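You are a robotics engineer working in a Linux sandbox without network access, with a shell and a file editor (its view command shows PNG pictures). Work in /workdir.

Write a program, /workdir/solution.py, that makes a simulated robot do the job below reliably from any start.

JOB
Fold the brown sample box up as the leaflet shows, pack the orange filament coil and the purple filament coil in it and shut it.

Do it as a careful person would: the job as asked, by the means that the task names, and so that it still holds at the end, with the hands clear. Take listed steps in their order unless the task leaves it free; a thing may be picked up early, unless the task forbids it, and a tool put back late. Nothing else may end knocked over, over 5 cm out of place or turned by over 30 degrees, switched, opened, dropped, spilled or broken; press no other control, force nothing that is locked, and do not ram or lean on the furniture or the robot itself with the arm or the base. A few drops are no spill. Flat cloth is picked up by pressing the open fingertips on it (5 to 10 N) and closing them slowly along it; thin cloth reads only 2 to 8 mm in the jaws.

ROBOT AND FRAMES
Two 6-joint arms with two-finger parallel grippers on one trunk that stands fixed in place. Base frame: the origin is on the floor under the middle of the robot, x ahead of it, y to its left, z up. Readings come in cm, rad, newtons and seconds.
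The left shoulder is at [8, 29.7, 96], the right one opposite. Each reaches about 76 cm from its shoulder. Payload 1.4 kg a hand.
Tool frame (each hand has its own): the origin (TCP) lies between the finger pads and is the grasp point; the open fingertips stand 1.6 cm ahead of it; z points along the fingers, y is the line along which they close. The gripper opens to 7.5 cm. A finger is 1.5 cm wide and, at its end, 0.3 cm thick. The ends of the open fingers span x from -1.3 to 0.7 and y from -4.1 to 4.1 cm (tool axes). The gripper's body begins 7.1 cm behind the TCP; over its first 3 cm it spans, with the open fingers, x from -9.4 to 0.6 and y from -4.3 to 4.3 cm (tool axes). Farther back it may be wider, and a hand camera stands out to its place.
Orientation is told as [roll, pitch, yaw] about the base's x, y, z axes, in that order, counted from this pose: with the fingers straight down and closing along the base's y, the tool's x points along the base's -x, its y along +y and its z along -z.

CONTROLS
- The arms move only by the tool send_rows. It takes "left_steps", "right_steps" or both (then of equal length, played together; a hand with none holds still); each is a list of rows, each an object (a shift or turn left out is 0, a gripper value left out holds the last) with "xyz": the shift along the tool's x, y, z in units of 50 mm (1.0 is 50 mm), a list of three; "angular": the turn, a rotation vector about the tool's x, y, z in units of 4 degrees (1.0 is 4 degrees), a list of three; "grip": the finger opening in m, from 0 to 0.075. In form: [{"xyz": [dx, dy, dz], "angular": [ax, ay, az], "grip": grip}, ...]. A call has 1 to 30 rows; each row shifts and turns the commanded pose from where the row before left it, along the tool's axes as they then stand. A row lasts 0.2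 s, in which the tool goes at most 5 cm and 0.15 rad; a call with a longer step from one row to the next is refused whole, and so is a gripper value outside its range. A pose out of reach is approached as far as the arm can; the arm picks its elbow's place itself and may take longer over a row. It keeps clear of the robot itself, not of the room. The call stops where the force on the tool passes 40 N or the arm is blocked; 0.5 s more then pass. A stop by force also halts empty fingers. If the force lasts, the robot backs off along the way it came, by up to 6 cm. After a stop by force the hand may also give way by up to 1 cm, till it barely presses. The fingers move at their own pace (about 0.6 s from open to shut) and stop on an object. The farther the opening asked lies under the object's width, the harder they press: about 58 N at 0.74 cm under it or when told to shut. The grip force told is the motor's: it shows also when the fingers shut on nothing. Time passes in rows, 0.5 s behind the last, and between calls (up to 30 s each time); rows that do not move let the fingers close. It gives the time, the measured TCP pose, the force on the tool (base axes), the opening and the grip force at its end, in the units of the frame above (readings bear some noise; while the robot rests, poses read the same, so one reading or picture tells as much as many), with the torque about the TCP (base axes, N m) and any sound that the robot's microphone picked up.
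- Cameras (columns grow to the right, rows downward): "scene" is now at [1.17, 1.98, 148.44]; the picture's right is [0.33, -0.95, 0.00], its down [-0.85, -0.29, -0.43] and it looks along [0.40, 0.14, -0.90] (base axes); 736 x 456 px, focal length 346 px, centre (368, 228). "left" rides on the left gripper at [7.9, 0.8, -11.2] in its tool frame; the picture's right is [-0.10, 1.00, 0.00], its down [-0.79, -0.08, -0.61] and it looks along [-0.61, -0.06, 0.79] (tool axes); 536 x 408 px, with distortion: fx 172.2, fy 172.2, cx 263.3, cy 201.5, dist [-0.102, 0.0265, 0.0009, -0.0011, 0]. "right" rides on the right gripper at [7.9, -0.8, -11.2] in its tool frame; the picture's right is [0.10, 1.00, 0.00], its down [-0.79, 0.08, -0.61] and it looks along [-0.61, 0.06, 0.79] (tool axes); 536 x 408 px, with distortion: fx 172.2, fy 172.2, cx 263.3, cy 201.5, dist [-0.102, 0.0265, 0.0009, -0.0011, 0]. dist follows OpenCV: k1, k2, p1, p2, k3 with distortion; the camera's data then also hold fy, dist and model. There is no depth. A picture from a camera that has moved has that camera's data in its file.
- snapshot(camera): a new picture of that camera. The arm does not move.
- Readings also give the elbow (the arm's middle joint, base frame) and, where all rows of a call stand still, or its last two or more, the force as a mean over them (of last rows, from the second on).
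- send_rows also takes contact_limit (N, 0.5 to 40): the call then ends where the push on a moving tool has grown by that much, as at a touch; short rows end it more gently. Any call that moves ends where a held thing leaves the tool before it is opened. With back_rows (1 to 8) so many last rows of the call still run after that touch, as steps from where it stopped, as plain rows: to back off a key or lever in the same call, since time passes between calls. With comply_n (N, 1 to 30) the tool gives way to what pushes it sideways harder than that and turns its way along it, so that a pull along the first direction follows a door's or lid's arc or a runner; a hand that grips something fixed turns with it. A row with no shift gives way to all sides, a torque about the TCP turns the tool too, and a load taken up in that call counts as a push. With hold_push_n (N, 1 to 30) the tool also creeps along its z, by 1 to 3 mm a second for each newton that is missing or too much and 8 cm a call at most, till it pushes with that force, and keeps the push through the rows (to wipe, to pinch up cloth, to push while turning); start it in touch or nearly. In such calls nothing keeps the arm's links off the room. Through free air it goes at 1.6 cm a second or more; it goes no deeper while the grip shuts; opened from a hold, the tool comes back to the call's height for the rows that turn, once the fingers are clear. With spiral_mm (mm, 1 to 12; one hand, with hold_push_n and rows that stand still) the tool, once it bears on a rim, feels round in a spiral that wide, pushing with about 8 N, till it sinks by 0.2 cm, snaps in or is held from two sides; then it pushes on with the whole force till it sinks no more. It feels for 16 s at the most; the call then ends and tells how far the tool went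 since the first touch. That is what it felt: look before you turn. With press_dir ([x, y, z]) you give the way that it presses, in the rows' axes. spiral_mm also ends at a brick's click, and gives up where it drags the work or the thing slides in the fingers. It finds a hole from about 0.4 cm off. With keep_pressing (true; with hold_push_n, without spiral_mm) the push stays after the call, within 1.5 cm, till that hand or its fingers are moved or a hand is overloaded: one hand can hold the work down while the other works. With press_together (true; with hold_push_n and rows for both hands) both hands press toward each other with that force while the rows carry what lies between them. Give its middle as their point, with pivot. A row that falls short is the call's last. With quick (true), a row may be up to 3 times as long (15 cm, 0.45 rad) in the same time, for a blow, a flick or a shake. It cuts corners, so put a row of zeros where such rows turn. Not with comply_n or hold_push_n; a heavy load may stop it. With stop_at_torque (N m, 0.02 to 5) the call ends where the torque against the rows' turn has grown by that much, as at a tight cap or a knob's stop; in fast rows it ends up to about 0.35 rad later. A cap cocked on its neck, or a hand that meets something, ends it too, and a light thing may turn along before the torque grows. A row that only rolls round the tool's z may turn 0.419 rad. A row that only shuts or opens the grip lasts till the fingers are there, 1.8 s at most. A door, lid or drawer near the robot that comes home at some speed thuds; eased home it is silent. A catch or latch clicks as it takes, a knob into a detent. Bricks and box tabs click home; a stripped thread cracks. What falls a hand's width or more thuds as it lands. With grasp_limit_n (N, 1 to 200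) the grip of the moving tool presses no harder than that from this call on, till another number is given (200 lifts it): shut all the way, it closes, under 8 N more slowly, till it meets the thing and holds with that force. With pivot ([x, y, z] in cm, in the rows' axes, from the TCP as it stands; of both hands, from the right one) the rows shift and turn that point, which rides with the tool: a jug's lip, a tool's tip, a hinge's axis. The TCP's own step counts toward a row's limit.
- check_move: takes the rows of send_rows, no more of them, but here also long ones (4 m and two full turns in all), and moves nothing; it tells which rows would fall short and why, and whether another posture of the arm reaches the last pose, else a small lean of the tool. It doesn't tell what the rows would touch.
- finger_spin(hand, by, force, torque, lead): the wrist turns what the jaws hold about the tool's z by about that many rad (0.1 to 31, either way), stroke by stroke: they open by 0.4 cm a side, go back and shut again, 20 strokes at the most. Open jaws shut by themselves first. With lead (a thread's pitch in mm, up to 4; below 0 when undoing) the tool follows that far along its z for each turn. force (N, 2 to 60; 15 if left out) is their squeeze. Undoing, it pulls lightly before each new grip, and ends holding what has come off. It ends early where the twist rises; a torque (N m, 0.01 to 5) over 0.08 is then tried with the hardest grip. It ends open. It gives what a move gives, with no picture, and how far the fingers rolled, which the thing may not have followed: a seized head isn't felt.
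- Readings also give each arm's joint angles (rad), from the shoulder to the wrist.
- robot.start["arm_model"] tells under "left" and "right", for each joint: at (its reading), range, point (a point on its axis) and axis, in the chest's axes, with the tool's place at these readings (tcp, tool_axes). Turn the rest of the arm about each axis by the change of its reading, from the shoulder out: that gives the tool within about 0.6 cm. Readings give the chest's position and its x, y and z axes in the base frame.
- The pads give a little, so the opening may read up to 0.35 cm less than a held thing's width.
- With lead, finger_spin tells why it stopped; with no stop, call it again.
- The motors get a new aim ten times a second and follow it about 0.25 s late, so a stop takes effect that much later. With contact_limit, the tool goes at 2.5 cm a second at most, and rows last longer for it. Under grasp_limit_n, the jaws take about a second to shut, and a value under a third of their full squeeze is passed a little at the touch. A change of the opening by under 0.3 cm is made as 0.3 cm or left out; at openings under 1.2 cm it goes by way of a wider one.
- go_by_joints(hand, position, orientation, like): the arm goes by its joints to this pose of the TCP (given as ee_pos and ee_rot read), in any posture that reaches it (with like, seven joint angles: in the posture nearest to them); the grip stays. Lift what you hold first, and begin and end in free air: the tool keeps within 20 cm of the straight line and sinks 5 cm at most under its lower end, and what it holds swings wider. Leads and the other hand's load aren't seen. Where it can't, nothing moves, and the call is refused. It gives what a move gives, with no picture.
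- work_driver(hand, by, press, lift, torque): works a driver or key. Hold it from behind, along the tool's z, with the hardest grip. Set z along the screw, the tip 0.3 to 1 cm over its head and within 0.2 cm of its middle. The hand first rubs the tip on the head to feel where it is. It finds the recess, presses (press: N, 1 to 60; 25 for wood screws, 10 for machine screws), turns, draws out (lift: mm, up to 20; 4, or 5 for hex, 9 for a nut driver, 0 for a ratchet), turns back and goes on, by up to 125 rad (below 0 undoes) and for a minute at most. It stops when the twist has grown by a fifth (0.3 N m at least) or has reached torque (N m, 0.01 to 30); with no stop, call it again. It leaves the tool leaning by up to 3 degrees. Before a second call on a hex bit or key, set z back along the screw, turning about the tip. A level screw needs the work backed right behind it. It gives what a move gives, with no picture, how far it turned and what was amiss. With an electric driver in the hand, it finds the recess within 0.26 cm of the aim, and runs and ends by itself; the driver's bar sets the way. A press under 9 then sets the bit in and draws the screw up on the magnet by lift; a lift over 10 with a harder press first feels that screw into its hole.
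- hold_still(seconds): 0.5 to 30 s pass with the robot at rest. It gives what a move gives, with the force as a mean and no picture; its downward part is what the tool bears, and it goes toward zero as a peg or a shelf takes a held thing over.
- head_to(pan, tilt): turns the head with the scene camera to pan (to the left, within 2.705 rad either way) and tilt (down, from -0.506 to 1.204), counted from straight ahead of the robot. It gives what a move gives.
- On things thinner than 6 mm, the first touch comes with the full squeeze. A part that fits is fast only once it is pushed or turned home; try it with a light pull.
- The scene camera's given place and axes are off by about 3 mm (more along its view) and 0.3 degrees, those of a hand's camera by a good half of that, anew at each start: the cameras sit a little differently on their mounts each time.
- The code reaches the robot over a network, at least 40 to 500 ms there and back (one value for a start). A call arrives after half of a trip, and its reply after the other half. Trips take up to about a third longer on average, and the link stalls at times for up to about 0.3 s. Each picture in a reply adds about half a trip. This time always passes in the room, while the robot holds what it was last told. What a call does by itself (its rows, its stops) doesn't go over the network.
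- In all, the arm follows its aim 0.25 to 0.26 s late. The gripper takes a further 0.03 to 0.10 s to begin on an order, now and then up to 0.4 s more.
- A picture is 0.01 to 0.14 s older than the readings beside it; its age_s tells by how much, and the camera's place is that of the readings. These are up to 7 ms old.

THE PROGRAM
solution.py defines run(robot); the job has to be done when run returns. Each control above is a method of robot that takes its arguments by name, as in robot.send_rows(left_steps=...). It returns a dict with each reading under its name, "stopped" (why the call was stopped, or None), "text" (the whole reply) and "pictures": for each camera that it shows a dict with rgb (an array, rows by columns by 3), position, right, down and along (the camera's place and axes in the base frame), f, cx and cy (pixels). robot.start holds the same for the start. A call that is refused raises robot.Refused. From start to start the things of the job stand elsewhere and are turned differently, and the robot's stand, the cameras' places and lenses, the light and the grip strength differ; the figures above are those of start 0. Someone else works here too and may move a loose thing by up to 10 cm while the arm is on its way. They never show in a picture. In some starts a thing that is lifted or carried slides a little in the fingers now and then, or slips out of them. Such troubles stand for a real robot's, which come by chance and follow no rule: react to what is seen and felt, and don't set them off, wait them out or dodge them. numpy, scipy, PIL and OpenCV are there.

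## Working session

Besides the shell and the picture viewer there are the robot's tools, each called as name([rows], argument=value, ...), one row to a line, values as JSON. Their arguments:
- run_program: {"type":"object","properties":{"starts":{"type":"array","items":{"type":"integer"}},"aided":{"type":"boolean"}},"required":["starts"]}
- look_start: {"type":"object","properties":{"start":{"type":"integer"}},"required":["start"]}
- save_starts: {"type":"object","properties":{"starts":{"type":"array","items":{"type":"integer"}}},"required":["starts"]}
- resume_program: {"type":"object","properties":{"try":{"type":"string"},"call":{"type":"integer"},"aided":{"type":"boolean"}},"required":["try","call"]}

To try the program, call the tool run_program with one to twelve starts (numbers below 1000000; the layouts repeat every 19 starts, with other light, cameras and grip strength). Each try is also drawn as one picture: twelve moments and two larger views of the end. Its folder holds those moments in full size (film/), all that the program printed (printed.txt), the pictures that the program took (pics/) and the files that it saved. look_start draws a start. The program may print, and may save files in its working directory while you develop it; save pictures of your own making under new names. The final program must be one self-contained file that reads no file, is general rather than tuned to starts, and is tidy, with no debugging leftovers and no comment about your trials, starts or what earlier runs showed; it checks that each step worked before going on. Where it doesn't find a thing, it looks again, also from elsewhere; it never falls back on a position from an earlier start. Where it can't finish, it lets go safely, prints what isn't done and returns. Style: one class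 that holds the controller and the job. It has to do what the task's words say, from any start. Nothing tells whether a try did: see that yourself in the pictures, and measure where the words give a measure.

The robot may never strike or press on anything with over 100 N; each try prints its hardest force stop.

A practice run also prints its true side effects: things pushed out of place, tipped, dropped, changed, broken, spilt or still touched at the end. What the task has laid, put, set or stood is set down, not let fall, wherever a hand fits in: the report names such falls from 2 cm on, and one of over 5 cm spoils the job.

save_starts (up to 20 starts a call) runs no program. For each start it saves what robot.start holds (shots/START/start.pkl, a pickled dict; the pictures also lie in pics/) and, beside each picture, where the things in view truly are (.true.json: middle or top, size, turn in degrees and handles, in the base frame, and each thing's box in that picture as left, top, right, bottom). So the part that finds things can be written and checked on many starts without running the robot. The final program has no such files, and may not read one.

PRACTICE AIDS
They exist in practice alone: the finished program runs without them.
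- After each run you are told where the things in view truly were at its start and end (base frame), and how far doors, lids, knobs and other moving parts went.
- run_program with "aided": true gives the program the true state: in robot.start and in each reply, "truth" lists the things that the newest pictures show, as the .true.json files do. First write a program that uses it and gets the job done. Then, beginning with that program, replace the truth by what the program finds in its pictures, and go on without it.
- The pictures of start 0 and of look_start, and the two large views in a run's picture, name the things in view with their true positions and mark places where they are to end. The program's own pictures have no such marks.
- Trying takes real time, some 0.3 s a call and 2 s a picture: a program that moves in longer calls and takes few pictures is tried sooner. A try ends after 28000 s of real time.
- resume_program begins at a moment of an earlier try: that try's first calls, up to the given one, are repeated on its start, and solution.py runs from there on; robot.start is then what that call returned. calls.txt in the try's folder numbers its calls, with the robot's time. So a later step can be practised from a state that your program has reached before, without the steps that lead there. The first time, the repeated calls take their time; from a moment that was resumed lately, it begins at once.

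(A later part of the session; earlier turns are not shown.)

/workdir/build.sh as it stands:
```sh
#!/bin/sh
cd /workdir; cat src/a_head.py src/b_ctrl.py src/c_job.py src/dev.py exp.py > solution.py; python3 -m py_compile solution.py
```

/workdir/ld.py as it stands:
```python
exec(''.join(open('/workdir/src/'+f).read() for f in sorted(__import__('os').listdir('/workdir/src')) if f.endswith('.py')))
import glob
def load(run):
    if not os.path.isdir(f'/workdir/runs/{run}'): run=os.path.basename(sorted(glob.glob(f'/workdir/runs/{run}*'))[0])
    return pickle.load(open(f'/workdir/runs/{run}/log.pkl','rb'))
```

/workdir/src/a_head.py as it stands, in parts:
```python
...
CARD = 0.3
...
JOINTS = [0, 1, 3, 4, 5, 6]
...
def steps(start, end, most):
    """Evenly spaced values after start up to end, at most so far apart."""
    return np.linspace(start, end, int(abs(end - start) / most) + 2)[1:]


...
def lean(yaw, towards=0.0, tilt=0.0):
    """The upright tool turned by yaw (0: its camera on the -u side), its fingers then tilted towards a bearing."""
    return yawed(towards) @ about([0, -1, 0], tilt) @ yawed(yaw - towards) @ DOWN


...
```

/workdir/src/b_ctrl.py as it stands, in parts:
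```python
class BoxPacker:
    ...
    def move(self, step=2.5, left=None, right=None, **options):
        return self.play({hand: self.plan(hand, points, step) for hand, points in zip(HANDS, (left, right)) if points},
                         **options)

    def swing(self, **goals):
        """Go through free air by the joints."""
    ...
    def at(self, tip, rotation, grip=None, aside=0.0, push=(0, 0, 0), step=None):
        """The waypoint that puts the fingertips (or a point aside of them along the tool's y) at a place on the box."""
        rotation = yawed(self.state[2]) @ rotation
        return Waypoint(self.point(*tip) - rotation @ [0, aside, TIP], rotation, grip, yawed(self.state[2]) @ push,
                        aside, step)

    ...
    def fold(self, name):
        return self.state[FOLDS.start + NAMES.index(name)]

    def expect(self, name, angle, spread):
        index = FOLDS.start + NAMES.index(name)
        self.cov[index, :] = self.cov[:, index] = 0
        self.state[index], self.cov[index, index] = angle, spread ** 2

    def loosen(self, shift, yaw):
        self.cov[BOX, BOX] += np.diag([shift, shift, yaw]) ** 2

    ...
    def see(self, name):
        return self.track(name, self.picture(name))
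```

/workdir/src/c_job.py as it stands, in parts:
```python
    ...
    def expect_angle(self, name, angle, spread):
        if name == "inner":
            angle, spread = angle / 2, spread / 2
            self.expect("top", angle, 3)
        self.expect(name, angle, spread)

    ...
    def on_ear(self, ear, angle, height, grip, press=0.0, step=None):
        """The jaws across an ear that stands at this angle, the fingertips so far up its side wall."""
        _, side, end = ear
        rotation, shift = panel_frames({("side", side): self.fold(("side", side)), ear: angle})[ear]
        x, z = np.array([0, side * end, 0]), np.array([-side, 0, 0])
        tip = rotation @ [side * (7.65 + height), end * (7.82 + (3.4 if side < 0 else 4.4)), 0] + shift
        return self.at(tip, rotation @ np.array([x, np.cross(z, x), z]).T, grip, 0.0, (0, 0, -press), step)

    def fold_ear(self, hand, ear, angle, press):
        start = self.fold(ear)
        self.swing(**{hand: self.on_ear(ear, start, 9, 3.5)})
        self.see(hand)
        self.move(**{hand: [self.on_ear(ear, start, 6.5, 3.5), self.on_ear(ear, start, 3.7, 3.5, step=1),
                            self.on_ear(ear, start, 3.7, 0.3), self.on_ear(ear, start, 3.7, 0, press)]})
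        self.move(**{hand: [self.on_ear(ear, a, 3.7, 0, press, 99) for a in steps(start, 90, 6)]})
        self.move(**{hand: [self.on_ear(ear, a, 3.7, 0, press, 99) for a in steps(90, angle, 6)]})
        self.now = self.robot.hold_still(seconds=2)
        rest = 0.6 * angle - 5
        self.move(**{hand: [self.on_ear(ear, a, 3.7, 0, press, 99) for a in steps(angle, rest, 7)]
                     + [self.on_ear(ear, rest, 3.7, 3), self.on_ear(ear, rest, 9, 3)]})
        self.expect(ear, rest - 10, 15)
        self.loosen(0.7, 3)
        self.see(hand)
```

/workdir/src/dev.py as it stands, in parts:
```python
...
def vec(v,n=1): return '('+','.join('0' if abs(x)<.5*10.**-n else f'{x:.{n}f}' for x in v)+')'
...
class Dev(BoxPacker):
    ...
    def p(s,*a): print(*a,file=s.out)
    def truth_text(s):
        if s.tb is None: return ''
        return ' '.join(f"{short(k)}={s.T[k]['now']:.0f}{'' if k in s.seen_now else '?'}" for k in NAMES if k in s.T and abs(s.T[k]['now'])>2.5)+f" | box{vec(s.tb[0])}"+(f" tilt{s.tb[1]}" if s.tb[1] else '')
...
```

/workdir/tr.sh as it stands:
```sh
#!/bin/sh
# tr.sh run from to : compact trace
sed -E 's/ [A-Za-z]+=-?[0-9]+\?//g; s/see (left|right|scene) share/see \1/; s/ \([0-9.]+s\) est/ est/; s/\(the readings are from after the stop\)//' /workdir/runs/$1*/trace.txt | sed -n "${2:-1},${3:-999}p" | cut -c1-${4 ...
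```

View /workdir/v/a.png

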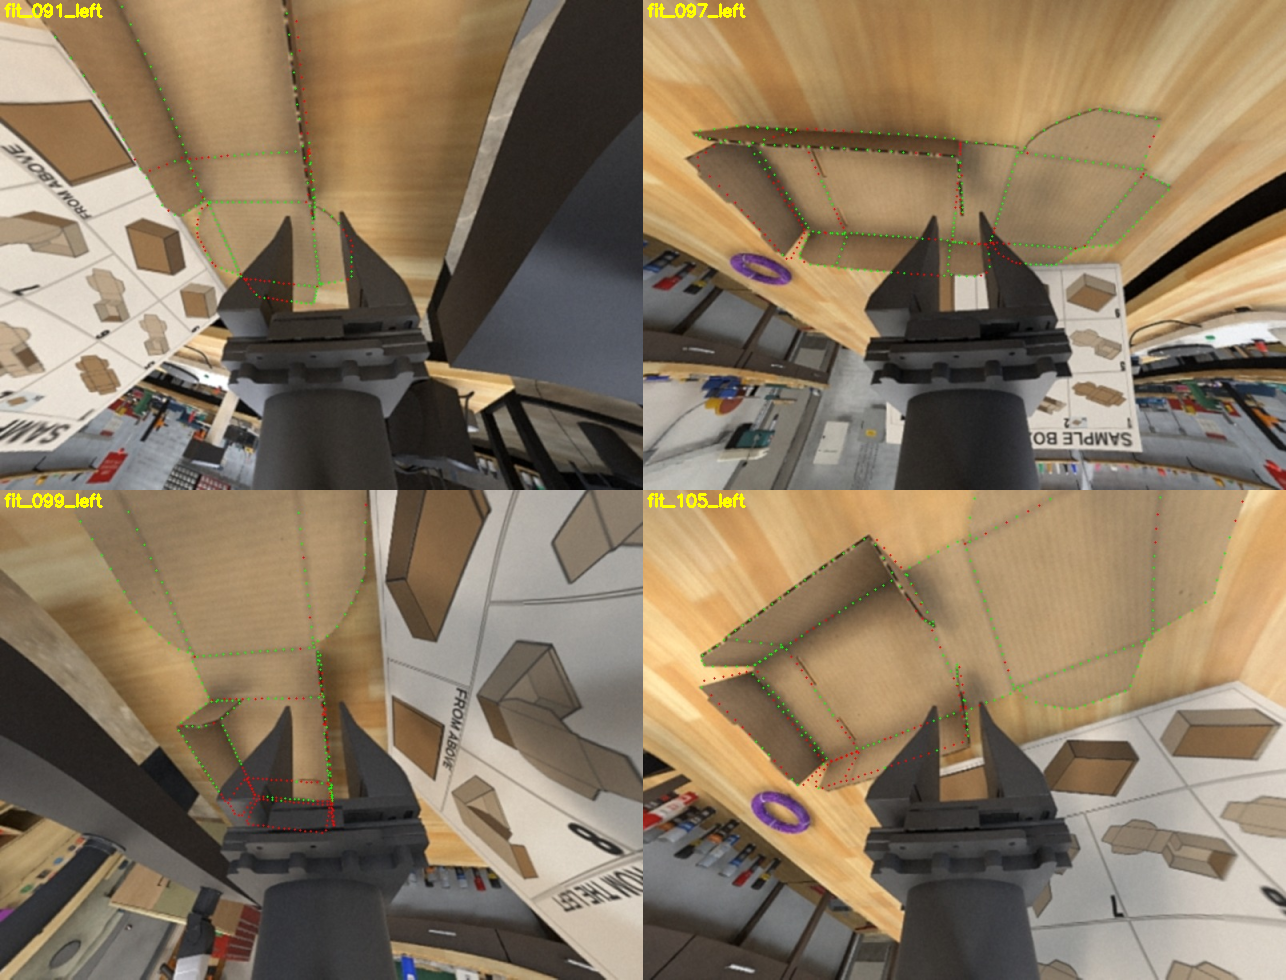

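```bash
cd /workdir; python3 - <<'E'
s=open('/workdir/src/c_job.py').read()
s=s.replace('''        if name == "inner":
            angle, spread = angle / 2, spread / 2
            self.expect("top", angle, 3)
        self.expect(name, angle, spread)''','''        if name == "inner":
            self.expect("top", 0, 1)
        self.expect(name, angle, spread)''')
s=s.replace('''        self.move(**{hand: [self.on_ear(ear, start, 6.5, 3.5), self.on_ear(ear, start, 3.7, 3.5, step=1),
                            self.on_ear(ear, start, 3.7, 0.3), self.on_ear(ear, start, 3.7, 0, press)]})
        self.move(**{hand: [self.on_ear(ear, a, 3.7, 0, press, 99) for a in steps(start, 90, 6)]})
        self.move(**{hand: [self.on_ear(ear, a, 3.7, 0, press, 99) for a in steps(90, angle, 6)]})
''','''        self.move(**{hand: [self.on_ear(ear, start, 6.5, 3.5), self.on_ear(ear, start, 3.7, 3.5, step=1),
                            self.on_ear(ear, start, 3.7, 0.3), self.on_ear(ear, start, 3.7, 0, 4)]})
        self.move(**{hand: [self.on_ear(ear, a, 3.7, 0, np.interp(a, [0, 70], [4, press]), 99) for a in steps(start, angle, 6)]})
''')
s=s.replace('''        self.expect(ear, rest - 10, 15)
''','''        self.expect(ear, rest - 5, 12)
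        self.expect(("side", ear[1]), self.fold(("side", ear[1])), 3)
''')
s+='''
    # ---- the front wall ----

    def hold_floor(self):
        rotation = lean(0, -90, 25)
        self.swing(left=self.at((0, 7, 10), rotation, 0))
        self.see("left")
        self.move(left=[self.at((0, 4.5, 2), rotation), self.at((0, 4, CARD), rotation, step=1),
                        self.at((0, 4, CARD), rotation, push=(0, 0, -18))])

    def lock_front(self, pitch):
        rotation = lean(0, 0, pitch)

        def leading(v, w, gap=7.5, push=0.0, step=None, grip=None):
            return self.at((0, v, w), rotation, gap if grip is None else grip, gap / 2, (0, push, 0), step)

        self.swing(right=leading(-18.5, 10))
        self.see("right")
        self.hold_floor()
        self.move(right=[leading(-18.5, 2.2)])
        for v, w, gap, push in self.PATH:
            self.move(right=[leading(v, w, gap, push, 0.8, 0 if gap < 1.1 else None)])
        self.now = self.robot.hold_still(seconds=2)
        self.p(self.now['right_finger_gap'], self.now['right_grip_force'], self.truth_text())
        self.move(right=[leading(-6.5, 2.8, 2.5), leading(-6.5, 10, 2.5)])
        self.move(left=[self.at((0, 4, CARD), lean(0, -90, 25)), self.at((0, 8, 10), lean(0, -90, 25))])
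'''
open('/workdir/src/c_job.py','w').write(s)
E
cat > exp.py <<'E'
RESUME=('018_start18',104)
def experiment(d):
    d.expect('top',0,1); d.expect('inner',88,5); d.expect(('side',1),75,5); d.expect(('ear',1,1),76,5); d.loosen(1,4); d.see('left')
    d.fold_ear('left',('ear',-1,-1),148,9)
    d.fold_ear('left',('ear',1,-1),148,9)
    d.swing(left=d.at((0,12,14),lean(0),0))
    for k in range(2):
        d.swing(right=d.at((-3,-18-3*k,12-3*k),lean(30+30*k,60,10+15*k),7.5)); d.see('right')
    d.PATH=[(-14.9,2.2,7.5,1),(-13.4,3.6,7.5,2),(-12,4.8,7.5,2.5),(-10.6,5.6,7.5,3),(-9.2,6.1,7.5,3),(-7.6,6.2,7.5,3),(-5.8,5.6,7.5,3),(-5.3,4.9,3.2,3),(-6,3.7,2.4,3),(-7.3,2.8,1.0,3)]
    d.lock_front(12)
    d.see('right'); d.see('scene')
E
./build.sh
```

```text
(no output)
```

resume_program(try="018_start18", call=104, aided=true)

```text
start 18: the program ran to its end; ended at 343 s after 41 calls; force stops 0; side effects: none; picture: runs/019_start18/film.png
truly, at the start (base frame, cm): brown sample box middle [40.6, 9.7, 74.1], turned 4.0 degrees; orange filament coil middle [24.6, -18.2, 74.8], turned -127.0 degrees; brown sample box inside top [40.6, 9.9, 74.3], turned 4.0 degrees; purple filament coil middle [56.6, -15.0, 74.8], turned 155.0 degrees; brown sample box back wall middle [39.8, 20.8, 74.1], turned to -0.0 degrees (shut 90.0, open 0.0); brown sample box left back ear middle [29.3, 19.6, 74.1], turned to 0.0 degrees (shut 90.0, open 0.0); brown sample box left side middle [30.1, 8.9, 74.1], turned to -0.0 degrees (shut 90.0, open 0.0); brown sample box lid middle [38.9, 31.3, 74.1], turned to 0.0 degrees (shut 90.0, open 0.0); brown sample box left lid wing middle [29.5, 30.9, 74.1], turned to 0.0 degrees (shut 90.0, open 0.0); brown sample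 box right back ear middle [50.3, 21.3, 74.1], turned to 0.0 degrees (shut 90.0, open 0.0); brown sample box right side middle [51.2, 10.5, 74.1], turned to -0.0 degrees (shut 90.0, open 0.0); brown sample box front wall middle [41.5, -1.3, 74.1], turned to -0.0 degrees (shut 90.0, open 0.0); brown sample box left front ear middle [31.0, -1.8, 74.1], turned to -0.0 degrees (shut 90.0, open 0.0); brown sample box right lid wing middle [48.3, 32.4, 74.1], turned to 0.0 degrees (shut 90.0, open 0.0); brown sample box wall top middle [41.7, -4.5, 74.1], turned to -0.0 degrees (shut 90.0, open 0.0); brown sample box right front ear middle [52.0, -0.2, 74.1], turned to -0.0 degrees (shut 90.0, open 0.0)
truly, at the end (base frame, cm): brown sample box middle [39.4, 16.1, 74.1], turned 7.0 degrees; orange filament coil middle [24.6, -18.2, 74.8], turned -127.0 degrees; brown sample box inside top [39.4, 16.3, 74.3], turned 7.0 degrees; purple filament coil middle [56.6, -15.0, 74.8], turned 155.0 degrees; brown sample box left front ear middle [35.0, 7.3, 77.6], turned to 81.3 degrees (shut 90.0, open 0.0); brown sample box inner wall middle [41.1, 1.5, 77.1], turned to 86.1 degrees (shut 90.0, open 0.0); brown sample box front wall middle [40.7, 5.1, 74.2], turned to 0.7 degrees (shut 90.0, open 0.0); brown sample box right front ear middle [46.2, 8.7, 77.9], turned to 82.9 degrees (shut 90.0, open 0.0); brown sample box left back ear middle [33.1, 23.8, 77.6], turned to 80.3 degrees (shut 90.0, open 0.0); brown sample box wall top middle [41.1, 1.9, 74.2], turned to 0.7 degrees (shut 90.0, open 0.0); brown sample box right back ear middle [44.5, 26.1, 77.7], turned to 59.8 degrees (shut 90.0, open 0.0); brown sample box back wall middle [38.1, 27.1, 74.2], turned to 0.0 degrees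 (shut 90.0, open 0.0); brown sample box left side middle [31.2, 15.2, 77.0], turned to 78.5 degrees (shut 90.0, open 0.0); brown sample box right side middle [48.0, 17.1, 76.9], turned to 69.8 degrees (shut 90.0, open 0.0); brown sample box lid middle [36.9, 37.6, 74.2], turned to -0.0 degrees (shut 90.0, open 0.0); brown sample box left lid wing middle [27.5, 36.9, 74.2], turned to 0.2 degrees (shut 90.0, open 0.0)
truly, parts that move: brown sample box back wall turns from 90 (shut) to 0 (open) degrees: -0 at the start, -0.2 to 2.7 on the way, 0 at the end; brown sample box left back ear turns from 90 (shut) to 0 (open) degrees: 0 at the start, -0.9 to 144.1 on the way, 80.3 at the end; brown sample box left side turns from 90 (shut) to 0 (open) degrees: -0 at the start, -0 to 78.5 on the way, 78.5 at the end; brown sample box lid turns from 90 (shut) to 0 (open) degrees: 0 at the start, -0.1 to 0.1 on the way, -0 at the end; brown sample box left lid wing turns from 90 (shut) to 0 (open) degrees: 0 at the start, 0 to 0.2 on the way, 0.2 at the end; brown sample box right back ear turns from 90 (shut) to 0 (open) degrees: 0 at the start, -1 to 136.1 on the way, 59.8 at the end; brown sample box right side turns from 90 (shut) to 0 (open) degrees: -0 at the start, -0 to 85.5 on the way, 69.8 at the end; brown sample box front wall turns from 90 (shut) to 0 (open) degrees: -0 at the start, -0 to 6 on the way, 0.7 at the end
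```

```bash
cd /workdir; ./tr.sh 019 1 60 190 | sed -E 's/E.B=[0-9]+ //g'
```

```text
RESUMED ('018_start18', 104) ee diff ['(0.01,-0.01,0.01)', '(0,0,0)']
#105 see left 0.66 est inner=85 Sn=78 Sf=72 (39.4,15.5,5.6) TRUE Sn=78 Sf=72 | box(39.8,15.4,5.6)
#106 t=266 L(-9.6,-11.1,9.0) d(0.2,0.1,-0.3) F(1,-5,-2) g3.5 inner=86 Sn=78 Sf=72 | box(39.8,15.4,5.6)
#107 see left 0.57 est inner=86 Sn=78 Sf=72 (39.6,15.4,5.7) TRUE inner=86 Sn=78 Sf=72 | box(39.8,15.4,5.6)
#108 t=270 L(-8.4,-11.2,3.8) d(0.2,0,-0.4) F(-1,0,7) g0.2 inner=86 Sn=77 Sf=72 | box(40.1,15.6,6.0)
#109 t=275 L(-6.6,-4.9,4.1) d(0.4,0.4,-0.2) F(3,-3,6) g0.2 inner=86 Sn=76 EnF=144 Sf=72 | box(39.8,15.8,8.3)
#111 t=282 L(-6.2,-8.2,9.6) d(0,-0.1,0) F(1,1,-2) g3.0 inner=86 Sn=78 EnF=82 Sf=72 | box(39.7,16.0,7.8)
#112 see left 0.68 est inner=86 Sn=78 EnF=78 Sf=72 (39.4,16.0,7.9) TRUE inner=86 Sn=78 EnF=82 Sf=72 | box(39.7,16.0,7.8)
#113 t=287 L(10.3,-11.9,8.3) d(0,-0.1,0.2) F(-8,4,-0) g3.5 MISS 2.2 inner=86 Sn=78 EnF=82 Sf=72 | box(39.7,16.0,7.8)
#114 see left 0.63 est inner=87 Sn=78 EnF=79 Sf=72 (39.4,16.1,8.2) TRUE inner=86 Sn=78 EnF=82 Sf=72 | box(39.7,16.0,7.8)
#115 t=290 L(8.6,-12.0,3.5) d(-0.1,0.3,0.4) F(-1,1,10) g0.2 MISS 1.9 inner=86 Sn=78 EnF=81 Sf=74 | box(39.3,16.0,6.9)
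#116 t=296 L(6.3,-4.0,4.2) d(0.1,-1.2,0) F(0,-4,15) g0.3 MISS 1.2 inner=86 Sn=78 EnF=81 Sf=79 EfF=147 | box(39.4,16.1,6.7)
#118 t=302 L(5.8,-8.1,9.6) d(-0.8,0.2,-0.2) F(9,-6,0) g3.0 MISS 2.4 inner=86 Sn=78 EnF=81 Sf=73 EfF=83 | box(39.4,16.1,6.9)
#119 see left 0.64 est inner=87 Sn=78 EnF=79 Sf=73 EfF=93 (39.3,16.2,7.2) TRUE inner=86 Sn=78 EnF=81 Sf=73 EfF=83 | box(39.4,16.1,6.9)
#120 t=306 L(-0.1,12.0,14.0) d(0.3,0.1,-0.2) F(6,-2,1) g0.0 Sn=78 EnF=81 Sf=73 EfF=83 | box(39.4,16.1,6.9)
#121 t=309 R(-3.1,-18.1,12.0) d(-0.4,-0.1,-0.8) F(-7,-3,0) g7.5 inner=86 Sn=78 EnF=81 Sf=73 EfF=83 | box(39.4,16.1,6.9)
#122 see right 0.66 est inner=87 Sn=78 EnF=80 Sf=73 EfF=93 (39.4,16.2,7.2) TRUE inner=86 Sn=78 EnF=81 Sf=73 EfF=83 | box(39.4,16.1,6.9)
#123 t=312 R(-3.1,-21.1,9.0) d(-0.7,-0.2,-1.0) F(4,4,0) g7.5 inner=86 Sn=78 EnF=81 Sf=73 EfF=83 | box(39.4,16.1,6.9)
#124 see right 0.48 est inner=87 Sn=78 EnF=80 Sf=73 EfF=93 (39.4,16.2,7.2) TRUE inner=86 Sn=78 EnF=81 Sf=73 EfF=83 | box(39.4,16.1,6.9)
#125 t=316 R(0.1,-22.1,10.0) d(-0.4,-0.4,-0.7) F(-7,-2,-1) g7.5 inner=86 Sn=78 EnF=81 Sf=73 EfF=83 | box(39.4,16.1,6.9)
#126 see right 0.64 est inner=87 Sn=78 EnF=80 Sf=73 EfF=93 (39.3,16.2,7.0) TRUE inner=86 Sn=78 EnF=81 Sf=73 EfF=83 | box(39.4,16.1,6.9)
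#127 t=318 L(0,7.1,10.0) d(0,0.2,-0.3) F(0,0,2) g0.0 inner=86 Sn=78 EnF=81 Sf=73 EfF=83 | box(39.4,16.1,6.9)
#128 see left 0.72 est inner=87 Sn=78 EnF=80 Sf=73 EfF=93 (39.5,16.2,6.9) TRUE inner=86 Sn=78 EnF=81 Sf=73 EfF=83 | box(39.4,16.1,6.9)
#129 t=321 L(0,4.0,0.3) d(1.1,0.3,-0.3) F(-2,0,23) g0.0 inner=86 Sn=78 EnF=81 Sf=66 EfF=83 | box(39.4,16.1,6.9)
#130 t=323 R(0,-18.5,2.2) d(-0.4,-0.5,-0.9) F(0,0,2) g7.5 inner=86 Sn=78 EnF=81 Sf=66 EfF=83 | box(39.4,16.1,6.9)
#131 t=324 R(0,-14.9,2.2) d(-0.1,-0.2,-0.5) F(-6,-5,1) g7.5 inner=96 Sn=78 EnF=81 Sf=66 EfF=83 | box(39.4,16.1,6.9)
#132 t=326 R(0,-13.4,3.6) d(-0.2,-0.3,-0.6) F(-6,-8,1) g7.5 front=6 top=4 inner=109 Sn=78 EnF=81 Sf=66 EfF=83 | box(39.4,16.1,6.7)
#133 t=327 R(0,-12.0,4.8) d(-0.1,0.9,-0.1) F(-6,-6,2) g7.5 front=3 top=4 inner=128 Sn=78 EnF=81 Sf=66 EfF=83 | box(39.4,16.1,6.7)
#134 t=328 R(0,-10.6,5.6) d(0,2.0,0.2) F(-7,-6,0) g7.5 inner=87 Sn=78 EnF=81 Sf=66 EfF=83 | box(39.4,16.1,6.7)
#135 t=329 R(0,-9.2,6.1) d(-0.1,2.0,0.2) F(-7,-6,0) g7.5 inner=87 Sn=78 EnF=81 Sf=66 EfF=83 | box(39.4,16.1,6.7)
#136 t=330 R(0,-7.6,6.2) d(-0.2,1.5,0.1) F(-6,-7,0) g7.5 inner=98 Sn=78 EnF=81 Sf=66 EfF=83 | box(39.4,16.1,6.7)
#137 t=332 R(0,-5.8,5.6) d(0,1.1,0.1) F(-8,-8,0) g7.5 top=3 inner=115 Sn=78 EnF=81 Sf=66 EfF=83 | box(39.4,16.1,6.7)
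#138 t=333 R(0,-5.3,4.9) d(0.2,1.7,0) F(-7,-9,-1) g3.2 inner=86 Sn=78 EnF=81 Sf=66 EfF=83 | box(39.4,16.1,6.7)
#139 t=334 R(0,-6.0,3.7) d(0.6,2.4,0.6) F(1,2,2) g2.4 inner=86 Sn=78 EnF=81 Sf=66 EfF=83 | box(39.4,16.1,6.7)
#140 t=335 R(0,-7.3,2.8) d(0.1,2.0,-0.7) F(7,7,-1) g0.0 inner=86 Sn=78 EnF=81 Sf=66 EfF=83 | box(39.4,16.1,6.7)
0.0 38.0 inner=86 Sn=78 EnF=81 Sf=66 EfF=83 | box(39.4,16.1,6.7)
#142 t=339 R(0,-6.5,10.0) d(-0.6,-0.9,-2.8) F(-2,-1,-2) g2.5 inner=86 Sn=78 EnF=81 Sf=66 EfF=83 | box(39.4,16.1,6.7)
#143 t=342 L(0,8.0,10.0) d(-0.1,0.1,-0.1) F(0,-1,-3) g0.0 inner=86 Sn=78 EnF=81 Sf=70 EfF=83 | box(39.4,16.1,6.7)
#144 see right 0.64 est inner=86 Sn=78 EnF=80 Sf=73 EfF=93 (39.5,16.2,7.0) TRUE inner=86 Sn=78 EnF=81 Sf=70 EfF=83 | box(39.4,16.1,6.7)
#145 see scene 0.66 est inner=86 Sn=78 EnF=80 Sf=73 EfF=93 (39.5,16.2,6.8) TRUE inner=86 Sn=78 EnF=81 Sf=70 EfF=83 | box(39.4,16.1,6.7)
```

```bash
cd /workdir; cat > lag.py <<'E'
exec(open('/workdir/ld.py').read())
for run,h in [a.split(':') for a in sys.argv[1:]]:
    L=load(run); E=[];D=[];J=[]
    for e in L:
        if e['call']=='send_rows' and h+'_steps' in e['kw'] and not e['reply']['stopped'] and not e['push'][h].any() and 'as far as' not in e['reply']['text']:
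            j=np.array(e['reply'][h+'_joint angles'])[JOINTS]; E.append(e['aim'][h]-j); D.append(e['lead'][h]); J.append(j)
    E,D,J=map(np.array,(E,D,J)); print(run,h,len(E))
    if len(E)<12:
        for e,d,j in zip(E,D,J): print('  ',vec(e*1000,0),vec(d),vec(j,2))
        continue
    out=[]
    for k in range(6):
        A=np.c_[D[:,k],np.ones(len(E))]; c=np.linalg.lstsq(A,E[:,k],rcond=None)[0]; out.append((c[0],c[1],np.std(E[:,k]-A@c)))
    print('   dfric',vec(np.array(out)[:,0]*1000,0),'bias',vec(np.array(out)[:,1]*1000,0),'sd',vec(np.array(out)[:,2]*1000,0))
E
python3 lag.py 015_start18:left 015_start37:left 015_start12:left 017_start16:left 019_start18:right
```

```text
015_start18 left 29
   dfric (0,-1,-3,2,-11,-11) bias (-1,-1,-3,-2,2,0) sd (2,7,7,13,7,8)
015_start37 left 38
   dfric (1,2,-2,4,-7,-9) bias (-2,2,-3,1,1,0) sd (3,6,7,14,7,6)
015_start12 left 33
   dfric (2,0,-3,3,-9,-13) bias (0,0,-3,-1,3,2) sd (4,7,6,14,10,7)
017_start16 left 25
   dfric (3,-6,0,3,-7,-10) bias (1,-3,-2,3,2,0) sd (4,9,6,11,7,8)
019_start18 right 6
   (6,4,-11,-15,11,-5) (1.0,-1.0,1.0,1.0,-0.9,1.0) (-0.16,0.29,1.51,1.36,1.56,-0.23)
   (-2,4,-41,33,3,-5) (1.0,1.0,-1.0,-1.0,-1.0,1.0) (0.67,0.68,1.36,0.96,1.48,0.03)
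   (-4,-12,-22,10,-1,13) (-1.0,-1.0,1.0,-1.0,-1.0,-1.0) (0.62,0.46,1.86,0.47,1.36,-0.56)
   (-1,-3,-25,12,-8,11) (-1.0,1.0,-1.0,1.0,1.0,1.0) (0.60,0.68,1.42,0.85,1.69,0.42)
   (3,-2,-33,25,-10,-9) (-1.0,1.0,1.0,-1.0,1.0,1.0) (0.59,0.80,1.56,0.60,1.70,0.44)
   (-1,11,-129,78,-13,28) (-1.0,1.0,-1.0,1.0,1.0,-1.0) (0.85,1.14,0.67,1.22,1.75,0.65)
```

```bash
cd /workdir; ls; wc -l src/*.py exp.py; cat build.sh; cat exp.py
```

```text
__pycache__
an.py
build.sh
cal.pkl
cal.py
cal2.pkl
cal2.py
cal3.py
exp.py
feas.py
fr.py
geo.py
kin.py
lag.py
lay.py
ld.py
lib0.py
lib1.py
mont.py
outl.py
pics
runs
shots
solution.py
src
start0
tab.py
tr.sh
trk.py
v
vis0.py
  303 src/a_head.py
  272 src/b_ctrl.py
  194 src/c_job.py
  107 src/dev.py
   11 exp.py
  887 total
#!/bin/sh
cd /workdir; cat src/a_head.py src/b_ctrl.py src/c_job.py src/dev.py exp.py > solution.py; python3 -m py_compile solution.py
RESUME=('018_start18',104)
def experiment(d):
    d.expect('top',0,1); d.expect('inner',88,5); d.expect(('side',1),75,5); d.expect(('ear',1,1),76,5); d.loosen(1,4); d.see('left')
    d.fold_ear('left',('ear',-1,-1),148,9)
    d.fold_ear('left',('ear',1,-1),148,9)
    d.swing(left=d.at((0,12,14),lean(0),0))
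    for k in range(2):
        d.swing(right=d.at((-3,-18-3*k,12-3*k),lean(30+30*k,60,10+15*k),7.5)); d.see('right')
    d.PATH=[(-14.9,2.2,7.5,1),(-13.4,3.6,7.5,2),(-12,4.8,7.5,2.5),(-10.6,5.6,7.5,3),(-9.2,6.1,7.5,3),(-7.6,6.2,7.5,3),(-5.8,5.6,7.5,3),(-5.3,4.9,3.2,3),(-6,3.7,2.4,3),(-7.3,2.8,1.0,3)]
    d.lock_front(12)
    d.see('right'); d.see('scene')
```

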